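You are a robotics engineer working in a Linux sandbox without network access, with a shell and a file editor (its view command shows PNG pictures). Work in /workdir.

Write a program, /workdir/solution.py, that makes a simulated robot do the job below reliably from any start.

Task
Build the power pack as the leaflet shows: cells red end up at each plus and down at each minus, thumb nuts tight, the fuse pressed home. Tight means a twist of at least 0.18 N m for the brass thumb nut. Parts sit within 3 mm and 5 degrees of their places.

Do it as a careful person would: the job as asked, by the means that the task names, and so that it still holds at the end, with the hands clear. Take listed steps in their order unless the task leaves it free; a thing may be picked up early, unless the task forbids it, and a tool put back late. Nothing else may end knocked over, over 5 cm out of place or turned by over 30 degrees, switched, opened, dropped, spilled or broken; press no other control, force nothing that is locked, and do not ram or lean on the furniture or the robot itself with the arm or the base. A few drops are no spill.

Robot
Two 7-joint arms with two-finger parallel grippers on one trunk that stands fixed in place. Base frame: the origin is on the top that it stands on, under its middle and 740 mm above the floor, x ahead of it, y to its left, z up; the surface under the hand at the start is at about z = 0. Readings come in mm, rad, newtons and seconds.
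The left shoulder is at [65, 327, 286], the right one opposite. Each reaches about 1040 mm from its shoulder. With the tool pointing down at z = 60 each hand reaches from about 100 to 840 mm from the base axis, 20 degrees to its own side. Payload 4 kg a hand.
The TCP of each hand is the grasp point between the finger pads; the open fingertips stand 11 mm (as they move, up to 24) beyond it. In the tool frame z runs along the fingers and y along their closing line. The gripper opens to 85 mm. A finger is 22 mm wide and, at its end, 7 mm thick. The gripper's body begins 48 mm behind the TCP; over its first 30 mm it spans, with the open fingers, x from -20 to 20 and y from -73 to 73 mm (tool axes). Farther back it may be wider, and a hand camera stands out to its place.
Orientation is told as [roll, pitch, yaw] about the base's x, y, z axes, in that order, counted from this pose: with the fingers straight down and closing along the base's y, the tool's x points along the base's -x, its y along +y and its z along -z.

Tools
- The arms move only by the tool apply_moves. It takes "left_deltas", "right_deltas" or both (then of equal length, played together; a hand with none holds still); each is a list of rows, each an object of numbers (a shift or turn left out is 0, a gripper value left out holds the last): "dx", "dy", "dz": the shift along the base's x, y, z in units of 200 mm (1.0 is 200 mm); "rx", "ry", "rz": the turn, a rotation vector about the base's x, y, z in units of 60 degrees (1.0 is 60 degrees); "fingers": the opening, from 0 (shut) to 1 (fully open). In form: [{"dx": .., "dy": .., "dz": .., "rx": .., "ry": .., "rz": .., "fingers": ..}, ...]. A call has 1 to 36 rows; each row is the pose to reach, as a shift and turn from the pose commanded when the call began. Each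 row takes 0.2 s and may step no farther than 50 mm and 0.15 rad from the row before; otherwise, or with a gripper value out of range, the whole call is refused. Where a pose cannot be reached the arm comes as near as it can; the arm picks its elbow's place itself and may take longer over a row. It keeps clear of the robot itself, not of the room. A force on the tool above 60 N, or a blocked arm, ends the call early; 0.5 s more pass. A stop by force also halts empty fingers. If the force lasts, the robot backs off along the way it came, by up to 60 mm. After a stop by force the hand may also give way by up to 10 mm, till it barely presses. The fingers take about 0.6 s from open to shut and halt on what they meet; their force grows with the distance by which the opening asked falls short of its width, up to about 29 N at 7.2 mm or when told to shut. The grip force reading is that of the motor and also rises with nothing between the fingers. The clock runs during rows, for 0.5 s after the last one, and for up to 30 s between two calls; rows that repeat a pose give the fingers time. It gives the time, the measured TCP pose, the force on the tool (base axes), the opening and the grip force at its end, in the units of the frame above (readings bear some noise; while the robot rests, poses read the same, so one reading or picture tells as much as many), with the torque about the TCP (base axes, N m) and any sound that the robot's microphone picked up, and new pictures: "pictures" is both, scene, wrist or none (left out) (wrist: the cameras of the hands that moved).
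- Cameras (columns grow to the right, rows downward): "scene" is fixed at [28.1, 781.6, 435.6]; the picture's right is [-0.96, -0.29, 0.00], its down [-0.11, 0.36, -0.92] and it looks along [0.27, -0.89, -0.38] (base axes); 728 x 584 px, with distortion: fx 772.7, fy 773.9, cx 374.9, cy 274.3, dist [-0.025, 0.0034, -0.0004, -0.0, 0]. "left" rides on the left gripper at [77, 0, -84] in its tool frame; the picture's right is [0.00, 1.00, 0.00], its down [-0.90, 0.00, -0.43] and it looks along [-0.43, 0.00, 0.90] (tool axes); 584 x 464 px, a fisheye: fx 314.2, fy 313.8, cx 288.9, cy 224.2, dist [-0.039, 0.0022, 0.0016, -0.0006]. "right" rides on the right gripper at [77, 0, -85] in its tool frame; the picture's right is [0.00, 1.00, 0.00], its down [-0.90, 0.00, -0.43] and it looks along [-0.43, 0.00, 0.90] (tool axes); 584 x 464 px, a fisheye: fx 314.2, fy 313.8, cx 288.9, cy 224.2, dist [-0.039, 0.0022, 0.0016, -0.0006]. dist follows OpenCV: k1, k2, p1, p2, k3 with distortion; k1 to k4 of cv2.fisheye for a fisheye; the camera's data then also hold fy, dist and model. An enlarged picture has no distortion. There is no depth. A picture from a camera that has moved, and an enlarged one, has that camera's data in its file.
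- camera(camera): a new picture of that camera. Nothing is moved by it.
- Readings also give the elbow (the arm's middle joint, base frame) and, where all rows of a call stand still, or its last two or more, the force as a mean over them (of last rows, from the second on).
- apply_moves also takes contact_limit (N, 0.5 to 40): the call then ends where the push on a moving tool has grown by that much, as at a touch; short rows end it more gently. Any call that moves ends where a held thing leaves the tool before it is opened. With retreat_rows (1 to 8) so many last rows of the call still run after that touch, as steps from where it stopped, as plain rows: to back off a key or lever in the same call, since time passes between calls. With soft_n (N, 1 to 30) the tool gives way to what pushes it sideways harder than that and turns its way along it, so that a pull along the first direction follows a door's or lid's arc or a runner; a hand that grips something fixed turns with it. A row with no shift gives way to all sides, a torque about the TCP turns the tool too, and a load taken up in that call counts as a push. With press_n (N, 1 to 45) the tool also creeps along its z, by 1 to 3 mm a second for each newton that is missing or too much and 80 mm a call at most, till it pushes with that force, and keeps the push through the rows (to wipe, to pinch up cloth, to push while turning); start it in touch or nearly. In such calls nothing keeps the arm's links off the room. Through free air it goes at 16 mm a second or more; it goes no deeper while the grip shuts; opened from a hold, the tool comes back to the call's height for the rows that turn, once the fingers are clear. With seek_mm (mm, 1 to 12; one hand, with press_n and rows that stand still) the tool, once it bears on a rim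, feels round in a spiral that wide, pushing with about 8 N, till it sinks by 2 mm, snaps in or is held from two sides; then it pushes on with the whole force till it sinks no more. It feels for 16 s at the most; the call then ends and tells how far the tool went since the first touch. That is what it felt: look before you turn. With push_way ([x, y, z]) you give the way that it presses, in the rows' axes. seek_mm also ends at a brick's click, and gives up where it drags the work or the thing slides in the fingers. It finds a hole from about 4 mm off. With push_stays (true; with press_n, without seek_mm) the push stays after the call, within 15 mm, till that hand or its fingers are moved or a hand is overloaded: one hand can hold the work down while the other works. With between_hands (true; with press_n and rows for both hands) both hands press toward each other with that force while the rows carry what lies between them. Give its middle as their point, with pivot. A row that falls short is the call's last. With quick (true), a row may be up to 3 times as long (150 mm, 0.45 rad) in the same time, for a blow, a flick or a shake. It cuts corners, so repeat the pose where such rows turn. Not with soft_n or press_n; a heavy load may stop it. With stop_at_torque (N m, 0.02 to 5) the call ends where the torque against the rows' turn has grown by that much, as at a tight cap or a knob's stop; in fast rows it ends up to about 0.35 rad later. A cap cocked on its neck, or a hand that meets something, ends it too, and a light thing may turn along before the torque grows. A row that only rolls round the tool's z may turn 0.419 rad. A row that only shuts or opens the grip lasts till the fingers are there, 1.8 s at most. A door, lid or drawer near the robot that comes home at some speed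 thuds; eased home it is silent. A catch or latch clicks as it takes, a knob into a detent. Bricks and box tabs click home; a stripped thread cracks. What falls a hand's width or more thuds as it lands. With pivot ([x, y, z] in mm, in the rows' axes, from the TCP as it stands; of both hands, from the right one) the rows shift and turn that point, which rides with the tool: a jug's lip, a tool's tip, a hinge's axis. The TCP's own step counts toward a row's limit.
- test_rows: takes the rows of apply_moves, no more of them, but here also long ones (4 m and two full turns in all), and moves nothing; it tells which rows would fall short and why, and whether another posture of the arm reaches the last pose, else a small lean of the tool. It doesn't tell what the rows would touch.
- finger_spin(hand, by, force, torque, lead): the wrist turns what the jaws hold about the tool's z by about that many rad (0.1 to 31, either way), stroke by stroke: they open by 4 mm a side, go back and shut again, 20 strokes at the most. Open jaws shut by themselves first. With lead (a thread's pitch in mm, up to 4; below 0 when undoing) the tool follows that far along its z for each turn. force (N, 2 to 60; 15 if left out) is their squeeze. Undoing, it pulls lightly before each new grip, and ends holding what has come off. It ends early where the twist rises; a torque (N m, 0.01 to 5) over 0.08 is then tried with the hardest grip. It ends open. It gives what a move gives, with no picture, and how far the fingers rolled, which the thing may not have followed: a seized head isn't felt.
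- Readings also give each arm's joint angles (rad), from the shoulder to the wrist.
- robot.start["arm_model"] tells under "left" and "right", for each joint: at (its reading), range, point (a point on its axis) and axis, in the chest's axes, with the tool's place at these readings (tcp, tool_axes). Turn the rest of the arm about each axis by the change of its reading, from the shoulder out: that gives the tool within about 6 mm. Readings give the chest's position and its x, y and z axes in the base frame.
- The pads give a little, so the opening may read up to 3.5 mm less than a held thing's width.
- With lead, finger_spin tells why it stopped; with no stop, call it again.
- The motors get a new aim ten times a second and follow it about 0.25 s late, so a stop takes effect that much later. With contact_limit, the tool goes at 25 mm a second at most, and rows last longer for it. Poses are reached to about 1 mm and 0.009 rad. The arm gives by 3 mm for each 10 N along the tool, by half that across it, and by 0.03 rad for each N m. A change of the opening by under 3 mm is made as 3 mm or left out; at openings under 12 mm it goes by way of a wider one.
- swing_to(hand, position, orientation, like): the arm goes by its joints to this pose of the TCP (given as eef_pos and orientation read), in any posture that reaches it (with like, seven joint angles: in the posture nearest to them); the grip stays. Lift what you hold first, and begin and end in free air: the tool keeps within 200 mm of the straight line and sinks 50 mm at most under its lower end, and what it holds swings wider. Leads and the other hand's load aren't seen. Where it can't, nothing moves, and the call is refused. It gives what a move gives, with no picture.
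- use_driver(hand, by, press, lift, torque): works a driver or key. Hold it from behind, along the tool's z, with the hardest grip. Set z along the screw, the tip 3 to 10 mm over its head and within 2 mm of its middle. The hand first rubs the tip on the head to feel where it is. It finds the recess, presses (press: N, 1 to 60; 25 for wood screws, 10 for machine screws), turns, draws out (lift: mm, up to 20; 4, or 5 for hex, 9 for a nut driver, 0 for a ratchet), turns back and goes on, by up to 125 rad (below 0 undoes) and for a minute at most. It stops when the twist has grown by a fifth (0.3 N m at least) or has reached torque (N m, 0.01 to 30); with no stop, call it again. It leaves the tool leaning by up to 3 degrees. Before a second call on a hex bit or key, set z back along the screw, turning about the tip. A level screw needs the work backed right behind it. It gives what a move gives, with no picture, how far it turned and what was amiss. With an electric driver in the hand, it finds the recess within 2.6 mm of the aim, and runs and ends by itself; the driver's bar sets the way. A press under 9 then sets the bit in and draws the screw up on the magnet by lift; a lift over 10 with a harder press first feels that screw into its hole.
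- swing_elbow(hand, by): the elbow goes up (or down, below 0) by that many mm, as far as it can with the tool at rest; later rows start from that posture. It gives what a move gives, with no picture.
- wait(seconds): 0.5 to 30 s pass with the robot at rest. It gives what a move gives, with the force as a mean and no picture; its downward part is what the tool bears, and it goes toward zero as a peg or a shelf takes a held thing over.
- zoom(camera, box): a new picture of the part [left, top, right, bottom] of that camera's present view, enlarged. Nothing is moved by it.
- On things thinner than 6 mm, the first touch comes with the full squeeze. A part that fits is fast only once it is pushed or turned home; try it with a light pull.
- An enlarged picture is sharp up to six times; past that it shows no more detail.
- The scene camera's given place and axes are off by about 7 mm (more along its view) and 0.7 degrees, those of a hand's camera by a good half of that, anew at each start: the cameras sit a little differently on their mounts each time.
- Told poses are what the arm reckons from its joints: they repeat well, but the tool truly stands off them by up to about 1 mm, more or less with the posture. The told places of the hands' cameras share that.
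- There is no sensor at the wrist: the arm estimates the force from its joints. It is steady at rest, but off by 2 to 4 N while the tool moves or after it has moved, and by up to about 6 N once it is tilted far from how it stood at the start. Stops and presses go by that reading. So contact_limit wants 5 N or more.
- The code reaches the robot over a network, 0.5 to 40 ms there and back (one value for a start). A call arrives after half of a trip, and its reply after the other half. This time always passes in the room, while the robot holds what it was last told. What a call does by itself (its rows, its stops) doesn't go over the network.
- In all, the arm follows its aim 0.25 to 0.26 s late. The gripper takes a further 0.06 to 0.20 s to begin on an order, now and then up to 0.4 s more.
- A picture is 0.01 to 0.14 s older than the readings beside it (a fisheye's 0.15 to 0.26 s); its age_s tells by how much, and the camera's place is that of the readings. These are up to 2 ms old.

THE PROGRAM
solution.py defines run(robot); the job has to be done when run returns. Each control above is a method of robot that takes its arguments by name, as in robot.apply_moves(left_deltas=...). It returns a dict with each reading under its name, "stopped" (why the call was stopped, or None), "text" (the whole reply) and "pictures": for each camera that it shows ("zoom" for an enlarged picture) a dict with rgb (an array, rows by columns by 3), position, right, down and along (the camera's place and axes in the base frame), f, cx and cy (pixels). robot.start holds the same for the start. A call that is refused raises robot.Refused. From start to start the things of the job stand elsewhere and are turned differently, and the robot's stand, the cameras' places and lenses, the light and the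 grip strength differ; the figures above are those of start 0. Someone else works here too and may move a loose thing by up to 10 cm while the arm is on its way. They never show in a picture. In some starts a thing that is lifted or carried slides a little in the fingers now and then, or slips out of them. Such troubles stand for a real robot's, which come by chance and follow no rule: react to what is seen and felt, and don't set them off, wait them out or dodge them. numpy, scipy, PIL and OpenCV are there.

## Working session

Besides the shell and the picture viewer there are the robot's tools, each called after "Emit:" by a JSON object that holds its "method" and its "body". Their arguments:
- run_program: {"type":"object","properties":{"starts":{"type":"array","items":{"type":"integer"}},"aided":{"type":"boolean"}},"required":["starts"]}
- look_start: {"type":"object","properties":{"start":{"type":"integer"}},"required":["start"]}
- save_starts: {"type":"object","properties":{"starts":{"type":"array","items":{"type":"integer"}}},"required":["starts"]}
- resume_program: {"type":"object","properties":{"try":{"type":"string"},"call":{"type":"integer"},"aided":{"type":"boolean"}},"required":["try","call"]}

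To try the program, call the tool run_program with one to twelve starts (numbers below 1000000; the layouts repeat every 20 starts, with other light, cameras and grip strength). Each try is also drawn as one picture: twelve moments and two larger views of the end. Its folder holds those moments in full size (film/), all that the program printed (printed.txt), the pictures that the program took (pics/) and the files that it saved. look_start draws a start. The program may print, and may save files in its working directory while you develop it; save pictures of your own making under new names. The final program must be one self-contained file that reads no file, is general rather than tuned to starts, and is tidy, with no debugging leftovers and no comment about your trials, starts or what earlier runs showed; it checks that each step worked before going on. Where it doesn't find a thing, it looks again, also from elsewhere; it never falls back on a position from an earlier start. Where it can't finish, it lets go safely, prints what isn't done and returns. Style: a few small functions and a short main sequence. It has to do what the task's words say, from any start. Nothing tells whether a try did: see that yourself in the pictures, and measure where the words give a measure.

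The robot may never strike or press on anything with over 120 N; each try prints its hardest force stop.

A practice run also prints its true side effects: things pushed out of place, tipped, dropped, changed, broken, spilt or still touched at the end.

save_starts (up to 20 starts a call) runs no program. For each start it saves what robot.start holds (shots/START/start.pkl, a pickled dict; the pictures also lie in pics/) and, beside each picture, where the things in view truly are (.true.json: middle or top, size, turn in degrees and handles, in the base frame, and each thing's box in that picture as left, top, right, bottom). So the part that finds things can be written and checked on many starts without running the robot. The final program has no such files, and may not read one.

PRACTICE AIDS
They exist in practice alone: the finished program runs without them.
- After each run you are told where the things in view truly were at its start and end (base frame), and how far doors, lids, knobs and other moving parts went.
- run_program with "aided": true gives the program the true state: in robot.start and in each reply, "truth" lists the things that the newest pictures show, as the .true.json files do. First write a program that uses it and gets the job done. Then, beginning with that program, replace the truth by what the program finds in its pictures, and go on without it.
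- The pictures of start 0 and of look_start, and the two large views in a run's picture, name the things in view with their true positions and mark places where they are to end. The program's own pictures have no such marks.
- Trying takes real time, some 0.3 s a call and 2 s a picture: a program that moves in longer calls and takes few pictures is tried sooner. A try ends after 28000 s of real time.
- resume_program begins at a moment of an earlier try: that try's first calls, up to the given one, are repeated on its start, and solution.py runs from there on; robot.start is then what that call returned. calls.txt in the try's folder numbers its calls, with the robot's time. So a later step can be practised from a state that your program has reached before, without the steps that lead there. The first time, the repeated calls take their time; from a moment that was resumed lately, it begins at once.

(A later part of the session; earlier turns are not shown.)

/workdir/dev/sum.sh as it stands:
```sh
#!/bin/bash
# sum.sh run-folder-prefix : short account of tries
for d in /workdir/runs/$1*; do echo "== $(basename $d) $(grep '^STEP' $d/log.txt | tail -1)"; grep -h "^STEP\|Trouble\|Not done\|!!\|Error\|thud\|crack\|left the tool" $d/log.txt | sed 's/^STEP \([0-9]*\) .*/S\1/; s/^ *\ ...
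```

Emit:
{"method": "run_program", "body": {"starts": [57,42,51,52,53,54,59,48,64,66,78,75], "aided": true}}

```text
start 57: the program ran to its end; ended at 1546 s after 724 calls; force stops 0; side effects: none; picture: runs/037_start57/film.png
truly, at the start (base frame, mm): power pack chassis middle [241.0, 87.0, 45.0], turned -15.0 degrees; pack cell middle [141.0, 319.0, 9.0], turned 90.0 degrees; pack cell middle [260.0, 261.0, 41.0], turned -90.0 degrees; pack cell middle [310.0, 331.0, 41.0], turned -90.0 degrees; pack cell middle [310.0, 261.0, 41.0], turned -90.0 degrees; pack cell middle [360.0, 331.0, 41.0], turned -90.0 degrees; pack cell middle [360.0, 261.0, 41.0], turned -90.0 degrees; pack cell middle [410.0, 331.0, 41.0], turned -90.0 degrees; pack cell middle [410.0, 261.0, 41.0], turned -90.0 degrees; contact plate middle [424.0, -217.0, 28.0], turned -86.0 degrees; spacer tube middle [326.0, -173.0, 42.0], turned -86.0 degrees; spacer tube middle [333.0, -273.0, 42.0], turned -86.0 degrees; brass thumb nut middle [230.0, -145.0, 16.0], turned 42.0 degrees; brass thumb nut middle [248.0, -325.0, 16.0], turned 159.0 degrees; yellow fuse middle [220.0, -246.0, 13.0], turned 1.0 degrees; power pack leaflet middle [609.0, 17.0, 133.0], turned -90.0 degrees
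truly, at the end (base frame, mm): power pack chassis middle [244.0, 86.0, 45.0], turned -18.0 degrees; pack cell middle [275.0, 58.0, 40.0], turned -94.0 degrees; pack cell middle [251.0, 65.0, 40.0], turned -136.0 degrees; pack cell middle [227.0, 72.0, 40.0], turned -121.0 degrees; pack cell middle [203.0, 81.0, 40.0], turned -164.0 degrees; contact plate middle [245.0, 85.0, 81.0], turned -18.0 degrees; brass thumb nut middle [309.0, 65.0, 84.0], turned 18.0 degrees; brass thumb nut middle [179.0, 107.0, 84.0], turned -13.0 degrees; yellow fuse middle [246.0, 85.0, 93.0], turned 160.0 degrees; blue work shirt middle [296.0, 691.0, 41.0], its own corners (two of the hem, then the upper outer ends) [[340.0, 826.0, 2.0], [314.0, 690.0, 1.0], [220.0, 776.0, 3.0], [374.0, 760.0, 1.0]], the middle of its top edge [288.0, 552.0, 9.0], 13% lying open

start 42: the program ran to its end; ended at 1708 s after 830 calls; force stops 0; side effects: none; picture: runs/037_start42/film.png
truly, at the start (base frame, mm): power pack chassis middle [270.0, -74.0, 45.0], turned -135.0 degrees; pack cell middle [265.0, 243.0, 41.0], turned -92.0 degrees; pack cell middle [262.0, 173.0, 41.0], turned -92.0 degrees; pack cell middle [315.0, 241.0, 41.0], turned -92.0 degrees; pack cell middle [312.0, 171.0, 41.0], turned -92.0 degrees; pack cell middle [364.0, 239.0, 41.0], turned -92.0 degrees; pack cell middle [362.0, 169.0, 41.0], turned -92.0 degrees; pack cell middle [414.0, 237.0, 41.0], turned -92.0 degrees; pack cell middle [412.0, 167.0, 41.0], turned -92.0 degrees; contact plate middle [431.0, -331.0, 28.0], turned -94.0 degrees; spacer tube middle [339.0, -275.0, 42.0], turned -94.0 degrees; spacer tube middle [333.0, -375.0, 42.0], turned -94.0 degrees; brass thumb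 nut middle [252.0, -215.0, 16.0], turned 25.0 degrees; brass thumb nut middle [191.0, -425.0, 16.0], turned 104.0 degrees; yellow fuse middle [206.0, -272.0, 13.0], turned -44.0 degrees; power pack leaflet middle [610.0, -22.0, 133.0], turned -91.0 degrees
truly, at the end (base frame, mm): power pack chassis middle [276.0, -73.0, 45.0], turned -139.0 degrees; pack cell middle [274.0, -51.0, 40.0], turned -93.0 degrees; pack cell middle [292.0, -34.0, 40.0], turned -81.0 degrees; pack cell middle [235.0, -83.0, 40.0], turned -50.0 degrees; pack cell middle [255.0, -67.0, 40.0], turned -98.0 degrees; contact plate middle [276.0, -72.0, 81.0], turned 40.0 degrees; spacer tube middle [327.0, -29.0, 38.0], turned -101.0 degrees; spacer tube middle [224.0, -117.0, 38.0], turned 2.0 degrees; brass thumb nut middle [224.0, -117.0, 84.0], turned -6.0 degrees; brass thumb nut middle [327.0, -28.0, 84.0], turned 69.0 degrees; yellow fuse middle [277.0, -72.0, 93.0], turned 39.0 degrees; blue work shirt middle [296.0, 590.0, 41.0], its own corners (two of the hem, then the upper outer ends) [[340.0, 726.0, 2.0], [314.0, 590.0, 1.0], [220.0, 676.0, 3.0], [374.0, 660.0, 1.0]], the middle of its top edge [288.0, 452.0, 9.0], 13% lying open

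start 51: the program ran to its end; ended at 1382 s after 651 calls; force stops 0; side effects: none; picture: runs/037_start51/film.png
truly, at the start (base frame, mm): power pack chassis middle [214.0, -23.0, 45.0], turned 58.0 degrees; pack cell middle [256.0, 299.0, 41.0], turned -87.0 degrees; pack cell middle [260.0, 229.0, 41.0], turned -87.0 degrees; pack cell middle [306.0, 302.0, 41.0], turned -87.0 degrees; pack cell middle [310.0, 232.0, 41.0], turned -87.0 degrees; pack cell middle [356.0, 305.0, 41.0], turned -87.0 degrees; pack cell middle [360.0, 235.0, 41.0], turned -87.0 degrees; pack cell middle [406.0, 308.0, 41.0], turned -87.0 degrees; pack cell middle [410.0, 238.0, 41.0], turned -87.0 degrees; contact plate middle [423.0, -292.0, 28.0], turned -97.0 degrees; spacer tube middle [335.0, -231.0, 42.0], turned -97.0 degrees; spacer tube middle [322.0, -330.0, 42.0], turned -97.0 degrees; brass thumb nut middle [206.0, -162.0, 16.0], turned -35.0 degrees; brass thumb nut middle [196.0, -313.0, 16.0], turned 40.0 degrees; yellow fuse middle [213.0, -262.0, 13.0], turned -63.0 degrees; pack cells board middle [333.0, 269.0, 12.0], turned -87.0 degrees
truly, at the end (base frame, mm): power pack chassis middle [214.0, -19.0, 45.0], turned 53.0 degrees; pack cell middle [207.0, 2.0, 40.0], turned -93.0 degrees; pack cell middle [221.0, -40.0, 40.0], turned 13.0 degrees; pack cell middle [222.0, 22.0, 40.0], turned -94.0 degrees; pack cell middle [251.0, 1.0, 40.0], turned 30.0 degrees; pack cell middle [206.0, -60.0, 40.0], turned -107.0 degrees; pack cell middle [177.0, -38.0, 40.0], turned -17.0 degrees; pack cell middle [192.0, -17.0, 40.0], turned -103.0 degrees; pack cell middle [237.0, -20.0, 40.0], turned -93.0 degrees; contact plate middle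 [215.0, -18.0, 81.0], turned 53.0 degrees; brass thumb nut middle [255.0, 36.0, 84.0], turned -73.0 degrees; brass thumb nut middle [174.0, -73.0, 84.0], turned 5.0 degrees; yellow fuse middle [215.0, -19.0, 93.0], turned -127.0 degrees; blue work shirt middle [296.0, 641.0, 41.0], its own corners (two of the hem, then the upper outer ends) [[340.0, 776.0, 2.0], [314.0, 640.0, 1.0], [220.0, 726.0, 3.0], [374.0, 710.0, 1.0]], the middle of its top edge [288.0, 502.0, 9.0], 13% lying open

start 52: the program ran to its end; ended at 1361 s after 659 calls; force stops 0; side effects: none; picture: runs/037_start52/film.png
truly, at the start (base frame, mm): power pack chassis middle [286.0, 50.0, 45.0], turned 89.0 degrees; pack cell middle [210.0, 308.0, 41.0], turned -148.0 degrees; pack cell middle [252.0, 250.0, 41.0], turned -89.0 degrees; pack cell middle [301.0, 321.0, 41.0], turned -89.0 degrees; pack cell middle [302.0, 251.0, 41.0], turned -89.0 degrees; pack cell middle [351.0, 322.0, 41.0], turned -89.0 degrees; pack cell middle [352.0, 252.0, 41.0], turned -89.0 degrees; pack cell middle [401.0, 323.0, 41.0], turned -89.0 degrees; pack cell middle [402.0, 253.0, 41.0], turned -89.0 degrees; contact plate middle [418.0, -213.0, 28.0], turned -88.0 degrees; spacer tube middle [321.0, -167.0, 42.0], turned -88.0 degrees; spacer tube middle [325.0, -267.0, 42.0], turned -88.0 degrees; brass thumb nut middle [234.0, -105.0, 16.0], turned -8.0 degrees; brass thumb nut middle [244.0, -265.0, 16.0], turned 20.0 degrees; yellow fuse middle [204.0, -185.0, 13.0], turned 142.0 degrees; power pack leaflet middle [598.0, 57.0, 133.0], turned -88.0 degrees
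truly, at the end (base frame, mm): power pack chassis middle [289.0, 49.0, 45.0], turned 88.0 degrees; pack cell middle [272.0, 62.0, 40.0], turned -123.0 degrees; pack cell middle [272.0, 87.0, 40.0], turned 59.0 degrees; pack cell middle [270.0, 37.0, 40.0], turned -86.0 degrees; pack cell middle [269.0, 12.0, 40.0], turned -155.0 degrees; contact plate middle [289.0, 50.0, 81.0], turned 87.0 degrees; spacer tube middle [292.0, 117.0, 38.0], turned -62.0 degrees; brass thumb nut middle [291.0, 117.0, 84.0], turned -37.0 degrees; brass thumb nut middle [287.0, -19.0, 84.0], turned -6.0 degrees; yellow fuse middle [289.0, 49.0, 93.0], turned -92.0 degrees; blue work shirt middle [296.0, 691.0, 41.0], its own corners (two of the hem, then the upper outer ends) [[340.0, 826.0, 2.0], [314.0, 690.0, 1.0], [220.0, 776.0, 3.0], [374.0, 760.0, 1.0]], the middle of its top edge [288.0, 552.0, 9.0], 13% lying open

start 53: the program ran to its end; ended at 1308 s after 665 calls; force stops 0; side effects: none; picture: runs/037_start53/film.png
truly, at the start (base frame, mm): power pack chassis middle [216.0, -3.0, 45.0], turned -126.0 degrees; pack cell middle [261.0, 270.0, 41.0], turned -89.0 degrees; pack cell middle [263.0, 200.0, 41.0], turned -89.0 degrees; pack cell middle [311.0, 271.0, 41.0], turned -89.0 degrees; pack cell middle [313.0, 201.0, 41.0], turned -89.0 degrees; pack cell middle [361.0, 272.0, 41.0], turned -89.0 degrees; pack cell middle [363.0, 202.0, 41.0], turned -89.0 degrees; pack cell middle [411.0, 273.0, 41.0], turned -89.0 degrees; pack cell middle [413.0, 203.0, 41.0], turned -89.0 degrees; contact plate middle [420.0, -249.0, 28.0], turned -86.0 degrees; spacer tube middle [322.0, -206.0, 42.0], turned -86.0 degrees; spacer tube middle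 [329.0, -306.0, 42.0], turned -86.0 degrees; brass thumb nut middle [193.0, -183.0, 16.0], turned 165.0 degrees; brass thumb nut middle [214.0, -342.0, 16.0], turned 111.0 degrees; yellow fuse middle [201.0, -245.0, 13.0], turned 106.0 degrees; pack cells board middle [337.0, 236.0, 12.0], turned -89.0 degrees
truly, at the end (base frame, mm): power pack chassis middle [217.0, -3.0, 45.0], turned -127.0 degrees; pack cell middle [254.0, 15.0, 40.0], turned -97.0 degrees; pack cell middle [239.0, -4.0, 40.0], turned -94.0 degrees; pack cell middle [209.0, -44.0, 40.0], turned -93.0 degrees; pack cell middle [224.0, -24.0, 40.0], turned -96.0 degrees; contact plate middle [217.0, -4.0, 81.0], turned 52.0 degrees; spacer tube middle [258.0, 52.0, 38.0], turned -91.0 degrees; brass thumb nut middle [176.0, -57.0, 84.0], turned 97.0 degrees; brass thumb nut middle [258.0, 51.0, 84.0], turned 78.0 degrees; yellow fuse middle [216.0, -4.0, 93.0], turned -127.0 degrees; blue work shirt middle [296.0, 641.0, 41.0], its own corners (two of the hem, then the upper outer ends) [[340.0, 776.0, 2.0], [314.0, 640.0, 1.0], [220.0, 726.0, 3.0], [374.0, 710.0, 1.0]], the middle of its top edge [288.0, 502.0, 9.0], 13% lying open

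start 54: the program ran to its end; ended at 1291 s after 616 calls; force stops 0; side effects: none; picture: runs/037_start54/film.png
truly, at the start (base frame, mm): power pack chassis middle [339.0, -94.0, 45.0], turned 5.0 degrees; pack cell middle [261.0, 248.0, 41.0], turned -92.0 degrees; pack cell middle [258.0, 178.0, 41.0], turned -92.0 degrees; pack cell middle [311.0, 246.0, 41.0], turned -92.0 degrees; pack cell middle [308.0, 176.0, 41.0], turned -92.0 degrees; pack cell middle [361.0, 244.0, 41.0], turned -92.0 degrees; pack cell middle [358.0, 175.0, 41.0], turned -92.0 degrees; pack cell middle [411.0, 243.0, 41.0], turned -92.0 degrees; pack cell middle [408.0, 173.0, 41.0], turned -92.0 degrees; contact plate middle [426.0, -303.0, 28.0], turned -91.0 degrees; spacer tube middle [331.0, -253.0, 42.0], turned -91.0 degrees; spacer tube middle [330.0, -353.0, 42.0], turned -91.0 degrees; brass thumb nut middle [217.0, -255.0, 16.0], turned 167.0 degrees; brass thumb nut middle [213.0, -412.0, 16.0], turned 173.0 degrees; yellow fuse middle [207.0, -309.0, 13.0], turned -146.0 degrees; pack cells board middle [335.0, 210.0, 12.0], turned -92.0 degrees
truly, at the end (base frame, mm): power pack chassis middle [340.0, -93.0, 45.0], turned 4.0 degrees; pack cell middle [352.0, -75.0, 40.0], turned -88.0 degrees; pack cell middle [379.0, -109.0, 40.0], turned -90.0 degrees; pack cell middle [327.0, -76.0, 40.0], turned -90.0 degrees; pack cell middle [377.0, -73.0, 40.0], turned -88.0 degrees; pack cell middle [353.0, -111.0, 40.0], turned -86.0 degrees; pack cell middle [302.0, -78.0, 40.0], turned -59.0 degrees; pack cell middle [329.0, -112.0, 40.0], turned -29.0 degrees; pack cell middle [303.0, -114.0, 40.0], turned -132.0 degrees; contact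 plate middle [341.0, -94.0, 81.0], turned 3.0 degrees; spacer tube middle [272.0, -98.0, 38.0], turned -86.0 degrees; brass thumb nut middle [408.0, -89.0, 84.0], turned 112.0 degrees; brass thumb nut middle [272.0, -98.0, 84.0], turned 141.0 degrees; yellow fuse middle [341.0, -94.0, 93.0], turned 3.0 degrees; blue work shirt middle [296.0, 591.0, 41.0], its own corners (two of the hem, then the upper outer ends) [[340.0, 726.0, 2.0], [314.0, 590.0, 1.0], [220.0, 676.0, 3.0], [374.0, 660.0, 1.0]], the middle of its top edge [288.0, 452.0, 9.0], 13% lying open

start 59: the program ran to its end; ended at 1825 s after 901 calls; force stops 0; side effects: none; picture: runs/037_start59/film.png
truly, at the start (base frame, mm): power pack chassis middle [315.0, -44.0, 45.0], turned 16.0 degrees; pack cell middle [257.0, 298.0, 41.0], turned -90.0 degrees; pack cell middle [257.0, 228.0, 41.0], turned -90.0 degrees; pack cell middle [307.0, 298.0, 41.0], turned -90.0 degrees; pack cell middle [307.0, 228.0, 41.0], turned -90.0 degrees; pack cell middle [357.0, 298.0, 41.0], turned -90.0 degrees; pack cell middle [357.0, 228.0, 41.0], turned -90.0 degrees; pack cell middle [407.0, 299.0, 41.0], turned -90.0 degrees; pack cell middle [455.0, 216.0, 41.0], turned 50.0 degrees; contact plate middle [430.0, -266.0, 28.0], turned -90.0 degrees; spacer tube middle [335.0, -216.0, 42.0], turned -90.0 degrees; spacer tube middle [335.0, -316.0, 42.0], turned -90.0 degrees; brass thumb nut middle [218.0, -209.0, 16.0], turned -25.0 degrees; brass thumb nut middle [205.0, -379.0, 16.0], turned -141.0 degrees; yellow fuse middle [191.0, -298.0, 13.0], turned -67.0 degrees; power pack leaflet middle [612.0, 15.0, 133.0], turned -91.0 degrees
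truly, at the end (base frame, mm): power pack chassis middle [320.0, -44.0, 45.0], turned 13.0 degrees; pack cell middle [328.0, -24.0, 40.0], turned 54.0 degrees; pack cell middle [353.0, -18.0, 40.0], turned -87.0 degrees; pack cell middle [304.0, -30.0, 40.0], turned -87.0 degrees; pack cell middle [280.0, -35.0, 40.0], turned -141.0 degrees; pack cell middle [288.0, -71.0, 40.0], turned 5.0 degrees; contact plate middle [321.0, -44.0, 81.0], turned 13.0 degrees; spacer tube middle [254.0, -60.0, 38.0], turned -99.0 degrees; spacer tube middle [386.0, -29.0, 38.0], turned -53.0 degrees; brass thumb nut middle [254.0, -60.0, 84.0], turned -82.0 degrees; yellow fuse middle [322.0, -44.0, 93.0], turned 13.0 degrees; blue work shirt middle [296.0, 640.0, 41.0], its own corners (two of the hem, then the upper outer ends) [[340.0, 776.0, 2.0], [314.0, 640.0, 1.0], [220.0, 726.0, 3.0], [374.0, 710.0, 1.0]], the middle of its top edge [288.0, 502.0, 9.0], 13% lying open

start 48: the program ran to its end; ended at 2192 s after 1157 calls; force stops 0; side effects: none; picture: runs/037_start48/film.png
truly, at the start (base frame, mm): power pack chassis middle [367.0, -23.0, 45.0], turned -69.0 degrees; pack cell middle [224.0, 274.0, 41.0], turned 28.0 degrees; pack cell middle [258.0, 218.0, 41.0], turned -85.0 degrees; pack cell middle [302.0, 292.0, 41.0], turned -85.0 degrees; pack cell middle [307.0, 222.0, 41.0], turned -85.0 degrees; pack cell middle [352.0, 296.0, 41.0], turned -85.0 degrees; pack cell middle [357.0, 226.0, 41.0], turned -85.0 degrees; pack cell middle [402.0, 300.0, 41.0], turned -85.0 degrees; pack cell middle [407.0, 230.0, 41.0], turned -85.0 degrees; contact plate middle [430.0, -266.0, 28.0], turned -90.0 degrees; spacer tube middle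 [335.0, -216.0, 42.0], turned -90.0 degrees; spacer tube middle [335.0, -316.0, 42.0], turned -90.0 degrees; brass thumb nut middle [228.0, -156.0, 16.0], turned -133.0 degrees; brass thumb nut middle [236.0, -316.0, 16.0], turned -100.0 degrees; yellow fuse middle [210.0, -264.0, 13.0], turned -142.0 degrees; power pack leaflet middle [602.0, 20.0, 133.0], turned -90.0 degrees
truly, at the end (base frame, mm): power pack chassis middle [365.0, -23.0, 45.0], turned -71.0 degrees; pack cell middle [361.0, -64.0, 40.0], turned -106.0 degrees; pack cell middle [344.0, -17.0, 40.0], turned -130.0 degrees; pack cell middle [336.0, 7.0, 40.0], turned -100.0 degrees; pack cell middle [352.0, -40.0, 40.0], turned -82.0 degrees; contact plate middle [366.0, -24.0, 81.0], turned -71.0 degrees; spacer tube middle [343.0, 42.0, 38.0], turned -100.0 degrees; brass thumb nut middle [388.0, -87.0, 84.0], turned -144.0 degrees; brass thumb nut middle [343.0, 42.0, 84.0], turned -149.0 degrees; yellow fuse middle [366.0, -24.0, 93.0], turned 109.0 degrees; blue work shirt middle [296.0, 641.0, 41.0], its own corners (two of the hem, then the upper outer ends) [[340.0, 776.0, 2.0], [314.0, 640.0, 1.0], [220.0, 726.0, 3.0], [374.0, 710.0, 1.0]], the middle of its top edge [288.0, 502.0, 9.0], 13% lying open

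start 64: the program ran to its end; ended at 1315 s after 661 calls; force stops 0; side effects: none; picture: runs/037_start64/film.png
truly, at the start (base frame, mm): power pack chassis middle [221.0, -39.0, 45.0], turned 168.0 degrees; pack cell middle [213.0, 261.0, 41.0], turned 16.0 degrees; pack cell middle [265.0, 196.0, 41.0], turned -86.0 degrees; pack cell middle [310.0, 270.0, 41.0], turned -86.0 degrees; pack cell middle [315.0, 200.0, 41.0], turned -86.0 degrees; pack cell middle [360.0, 273.0, 41.0], turned -86.0 degrees; pack cell middle [365.0, 204.0, 41.0], turned -86.0 degrees; pack cell middle [410.0, 277.0, 41.0], turned -86.0 degrees; pack cell middle [415.0, 207.0, 41.0], turned -86.0 degrees; contact plate middle [412.0, -271.0, 28.0], turned -91.0 degrees; spacer tube middle [318.0, -219.0, 42.0], turned -91.0 degrees; spacer tube middle [316.0, -319.0, 42.0], turned -91.0 degrees; brass thumb nut middle [202.0, -138.0, 9.0], turned -52.0 degrees; brass thumb nut middle [201.0, -374.0, 16.0], turned -93.0 degrees; yellow fuse middle [187.0, -214.0, 13.0], turned 111.0 degrees; pack cells board middle [338.0, 237.0, 12.0], turned -86.0 degrees
truly, at the end (base frame, mm): power pack chassis middle [222.0, -39.0, 45.0], turned 166.0 degrees; contact plate middle [221.0, -39.0, 81.0], turned 165.0 degrees; spacer tube middle [288.0, -55.0, 38.0], turned -84.0 degrees; spacer tube middle [156.0, -22.0, 38.0], turned -84.0 degrees; brass thumb nut middle [156.0, -22.0, 84.0], turned -40.0 degrees; brass thumb nut middle [288.0, -55.0, 84.0], turned -156.0 degrees; yellow fuse middle [221.0, -39.0, 93.0], turned -15.0 degrees; blue work shirt middle [296.0, 641.0, 41.0], its own corners (two of the hem, then the upper outer ends) [[340.0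, 776.0, 2.0], [314.0, 640.0, 1.0], [220.0, 726.0, 3.0], [374.0, 710.0, 1.0]], the middle of its top edge [288.0, 502.0, 9.0], 13% lying open

start 66: the program ran to its end; ended at 1498 s after 712 calls; force stops 0; side effects: none; picture: runs/037_start66/film.png
truly, at the start (base frame, mm): power pack chassis middle [206.0, -45.0, 45.0], turned -33.0 degrees; pack cell middle [212.0, 292.0, 41.0], turned -89.0 degrees; pack cell middle [213.0, 222.0, 41.0], turned -89.0 degrees; pack cell middle [262.0, 292.0, 41.0], turned -89.0 degrees; pack cell middle [263.0, 222.0, 41.0], turned -89.0 degrees; pack cell middle [312.0, 293.0, 41.0], turned -89.0 degrees; pack cell middle [313.0, 223.0, 41.0], turned -89.0 degrees; pack cell middle [362.0, 293.0, 41.0], turned -89.0 degrees; pack cell middle [363.0, 223.0, 41.0], turned -89.0 degrees; contact plate middle [380.0, -266.0, 28.0], turned -90.0 degrees; spacer tube middle [285.0, -216.0, 42.0], turned -90.0 degrees; spacer tube middle [285.0, -316.0, 42.0], turned -90.0 degrees; brass thumb nut middle [143.0, -167.0, 16.0], turned 32.0 degrees; brass thumb nut middle [195.0, -336.0, 16.0], turned -90.0 degrees; yellow fuse middle [195.0, -266.0, 24.0], turned -90.0 degrees; power pack leaflet middle [560.0, -10.0, 133.0], turned -90.0 degrees
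truly, at the end (base frame, mm): power pack chassis middle [206.0, -43.0, 45.0], turned -37.0 degrees; pack cell middle [227.0, -36.0, 40.0], turned 54.0 degrees; pack cell middle [247.0, -51.0, 40.0], turned -94.0 degrees; pack cell middle [207.0, -21.0, 40.0], turned -103.0 degrees; pack cell middle [225.0, -80.0, 40.0], turned -91.0 degrees; pack cell middle [205.0, -65.0, 40.0], turned -95.0 degrees; pack cell middle [186.0, -6.0, 40.0], turned -156.0 degrees; pack cell middle [185.0, -50.0, 40.0], turned 147.0 degrees; pack cell middle [165.0, -35.0, 40.0], turned -97.0 degrees; contact plate middle [206.0, -44.0, 81.0], turned -37.0 degrees; spacer tube middle [151.0, -3.0, 38.0], turned -41.0 degrees; brass thumb nut middle [151.0, -3.0, 84.0], turned -60.0 degrees; brass thumb nut middle [260.0, -84.0, 84.0], turned -106.0 degrees; yellow fuse middle [206.0, -44.0, 93.0], turned -36.0 degrees; blue work shirt middle [246.0, 641.0, 41.0], its own corners (two of the hem, then the upper outer ends) [[290.0, 776.0, 2.0], [264.0, 640.0, 1.0], [170.0, 726.0, 3.0], [324.0, 710.0, 1.0]], the middle of its top edge [238.0, 502.0, 9.0], 13% lying open

start 78: the program ran to its end; ended at 1334 s after 642 calls; force stops 0; side effects: none; picture: runs/037_start78/film.png
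truly, at the start (base frame, mm): power pack chassis middle [159.0, 40.0, 45.0], turned 85.0 degrees; pack cell middle [214.0, 319.0, 41.0], turned -89.0 degrees; pack cell middle [215.0, 249.0, 41.0], turned -89.0 degrees; pack cell middle [264.0, 320.0, 41.0], turned -89.0 degrees; pack cell middle [265.0, 250.0, 41.0], turned -89.0 degrees; pack cell middle [314.0, 321.0, 41.0], turned -89.0 degrees; pack cell middle [315.0, 251.0, 41.0], turned -89.0 degrees; pack cell middle [364.0, 322.0, 41.0], turned -89.0 degrees; pack cell middle [430.0, 244.0, 41.0], turned 29.0 degrees; contact plate middle [372.0, -200.0, 28.0], turned -89.0 degrees; spacer tube middle [276.0, -152.0, 42.0], turned -89.0 degrees; spacer tube middle [278.0, -252.0, 42.0], turned -89.0 degrees; brass thumb nut middle [177.0, -173.0, 16.0], turned 15.0 degrees; brass thumb nut middle [168.0, -284.0, 16.0], turned -88.0 degrees; yellow fuse middle [155.0, -243.0, 13.0], turned -89.0 degrees; power pack leaflet middle [560.0, 40.0, 133.0], turned -90.0 degrees
truly, at the end (base frame, mm): power pack chassis middle [162.0, 36.0, 45.0], turned 83.0 degrees; pack cell middle [145.0, 51.0, 40.0], turned -69.0 degrees; pack cell middle [142.0, 26.0, 40.0], turned 51.0 degrees; pack cell middle [184.0, 71.0, 40.0], turned -109.0 degrees; pack cell middle [148.0, 76.0, 40.0], turned -85.0 degrees; pack cell middle [139.0, 1.0, 40.0], turned -159.0 degrees; pack cell middle [181.0, 46.0, 40.0], turned -69.0 degrees; pack cell middle [178.0, 21.0, 40.0], turned 117.0 degrees; pack cell middle [174.0, -4.0, 40.0], turned 23.0 degrees; contact plate middle [162.0, 37.0, 81.0], turned 82.0 degrees; spacer tube middle [154.0, -32.0, 38.0], turned -52.0 degrees; brass thumb nut middle [153.0, -32.0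, 84.0], turned -7.0 degrees; brass thumb nut middle [170.0, 103.0, 84.0], turned 124.0 degrees; yellow fuse middle [162.0, 38.0, 93.0], turned -98.0 degrees; blue work shirt middle [246.0, 691.0, 41.0], its own corners (two of the hem, then the upper outer ends) [[290.0, 826.0, 2.0], [264.0, 690.0, 1.0], [170.0, 776.0, 3.0], [324.0, 760.0, 1.0]], the middle of its top edge [238.0, 552.0, 9.0], 13% lying open

start 75: the program ran to its end; ended at 1416 s after 689 calls; force stops 0; side effects: none; picture: runs/037_start75/film.png
truly, at the start (base frame, mm): power pack chassis middle [317.0, 56.0, 45.0], turned 95.0 degrees; pack cell middle [257.0, 342.0, 41.0], turned -90.0 degrees; pack cell middle [257.0, 272.0, 41.0], turned -90.0 degrees; pack cell middle [307.0, 342.0, 41.0], turned -90.0 degrees; pack cell middle [307.0, 272.0, 41.0], turned -90.0 degrees; pack cell middle [357.0, 342.0, 41.0], turned -90.0 degrees; pack cell middle [357.0, 272.0, 41.0], turned -90.0 degrees; pack cell middle [407.0, 342.0, 41.0], turned -90.0 degrees; pack cell middle [475.0, 260.0, 41.0], turned 156.0 degrees; contact plate middle [427.0, -230.0, 28.0], turned -94.0 degrees; spacer tube middle [335.0, -174.0, 42.0], turned -94.0 degrees; spacer tube middle [328.0, -274.0, 42.0], turned -94.0 degrees; brass thumb nut middle [247.0, -148.0, 16.0], turned -94.0 degrees; brass thumb nut middle [205.0, -318.0, 16.0], turned 15.0 degrees; yellow fuse middle [242.0, -217.0, 24.0], turned -94.0 degrees; power pack leaflet middle [605.0, 26.0, 133.0], turned -90.0 degrees
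truly, at the end (base frame, mm): power pack chassis middle [315.0, 56.0, 45.0], turned 91.0 degrees; contact plate middle [314.0, 57.0, 81.0], turned 90.0 degrees; spacer tube middle [313.0, 124.0, 38.0], turned -92.0 degrees; brass thumb nut middle [316.0, -12.0, 84.0], turned -113.0 degrees; yellow fuse middle [314.0, 57.0, 93.0], turned -89.0 degrees; blue work shirt middle [296.0, 691.0, 41.0], its own corners (two of the hem, then the upper outer ends) [[340.0, 826.0, 2.0], [314.0, 690.0, 1.0], [220.0, 776.0, 3.0], [374.0, 760.0, 1.0]], the middle of its top edge [288.0, 552.0, 9.0], 13% lying open
```

```bash
cd /workdir; dev/sum.sh 037 100; grep -h CAMERA runs/037*/log.txt | wc -l; grep -h CAMERA runs/037*/log.txt | head -5
```

```text
== 037_start42 STEP 15 clear_away  real 1809
2 S9: the spacer tube does not go in.
S12: the fingers did not close on the thumb nut.
S14: no fuse is within reach.
S14: #716 1529.0 stopped in row 30 (right hand): the held thing left the tool
S14: the right hand did not get there: stopped in row 30 (right hand): the held thing left the tool
== 037_start48 STEP 15 clear_away  real 2161
S1: #74 155.5 stopped in row 6 (left hand): the held thing left the tool
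S1: the left hand did not get there: stopped in row 6 (left hand): the held thing left the tool
S4: #189 336.6 stopped in row 8 (right hand): the held thing left the tool
S4: the cell is not in the fingers as it was.
S9: the spacer tube is not where it was.
S10: the fingers did not close on the spacer tube.
S10: the spacer tube is not where it was.
S13: #655 1321.5 stopped in row 5 (left hand): the held thing left the tool
S13: the thumb nut is not in the fingers as it was.
S14: the fuse does not find its slot.
S14: the fuse is not in the fingers as it was.
4 S14: the fuse does not find its slot.
== 037_start51 STEP 15 clear_away  real 1580
== 037_start52 STEP 15 clear_away  real 1512
S12: the fingers did not close on the thumb nut.
== 037_start53 STEP 15 clear_away  real 1472
S14: the fuse does not snap in.
== 037_start54 STEP 15 clear_away  real 1421
== 037_start57 STEP 15 clear_away  real 1700
S4: the cell is not in the fingers as it was.
S14: the fingers did not close on the fuse.
S14: the fuse is not in the fingers as it was.
== 037_start59 STEP 15 clear_away  real 1817
2 S4: the cell is not in the fingers as it was.
S12: #400 560.3 stopped in row 8 (left hand): the held thing left the tool
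S12: the thumb nut is not in the fingers as it was.
S13: the fingers did not close on the thumb nut.
2 S13: the thumb nut is not where it was.
S14: the fuse is not in the fingers as it was.
S14: the fuse does not snap in.
== 037_start64 STEP 15 clear_away  real 1489
S13: the thumb nut does not go in.
== 037_start66 STEP 15 clear_away  real 1658
3 S10: the spacer tube is not where it was.
== 037_start75 STEP 15 clear_away  real 1582
S2: #95 171.6 stopped in row 6 (left hand): the held thing left the tool
S2: the cell is not in the fingers as it was.
S13: the fingers did not close on the thumb nut.
== 037_start78 STEP 15 clear_away  real 1478
1593
  CAMERA off [-1.37 -1.02 -1.15] [-1.9   1.07 -0.8 ]
  CAMERA off [-1.37 -1.02 -1.15] [-1.81  1.07 -0.8 ]
  CAMERA off [ 0.1   0.39 -0.2 ] [ 0.52 -0.87  0.07]
  CAMERA off [-1.5  -0.92 -0.83] [-2.54  0.18 -0.77]
  CAMERA off [-0.02 -2.18 -1.76] [-1.2  -1.6   0.06]
```

```bash
cd /workdir && cp -r src src_037 && wc -l src/* dev/debug.py && cat dev/build.sh && ls runs | tail -15
```

```text
  213 src/a_shapes.py
  170 src/b_vision.py
   92 src/c_find.py
  222 src/d_arm.py
  100 src/e_plan.py
  226 src/f_bench.py
  320 src/g_job.py
  124 dev/debug.py
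 1467 total
#!/bin/bash
# build.sh [extra files]: concatenates the sources (and the development files given) into solution.py
cd /workdir; cat src/[a-z]_*.py > solution.py
for f in "$@"; do cat dev/$f >> solution.py; done
python3 -m py_compile solution.py && wc -l solution.py; date
034_start50
035_start50
036_start50
037_start42
037_start48
037_start51
037_start52
037_start53
037_start54
037_start57
037_start59
037_start64
037_start66
037_start75
037_start78
```

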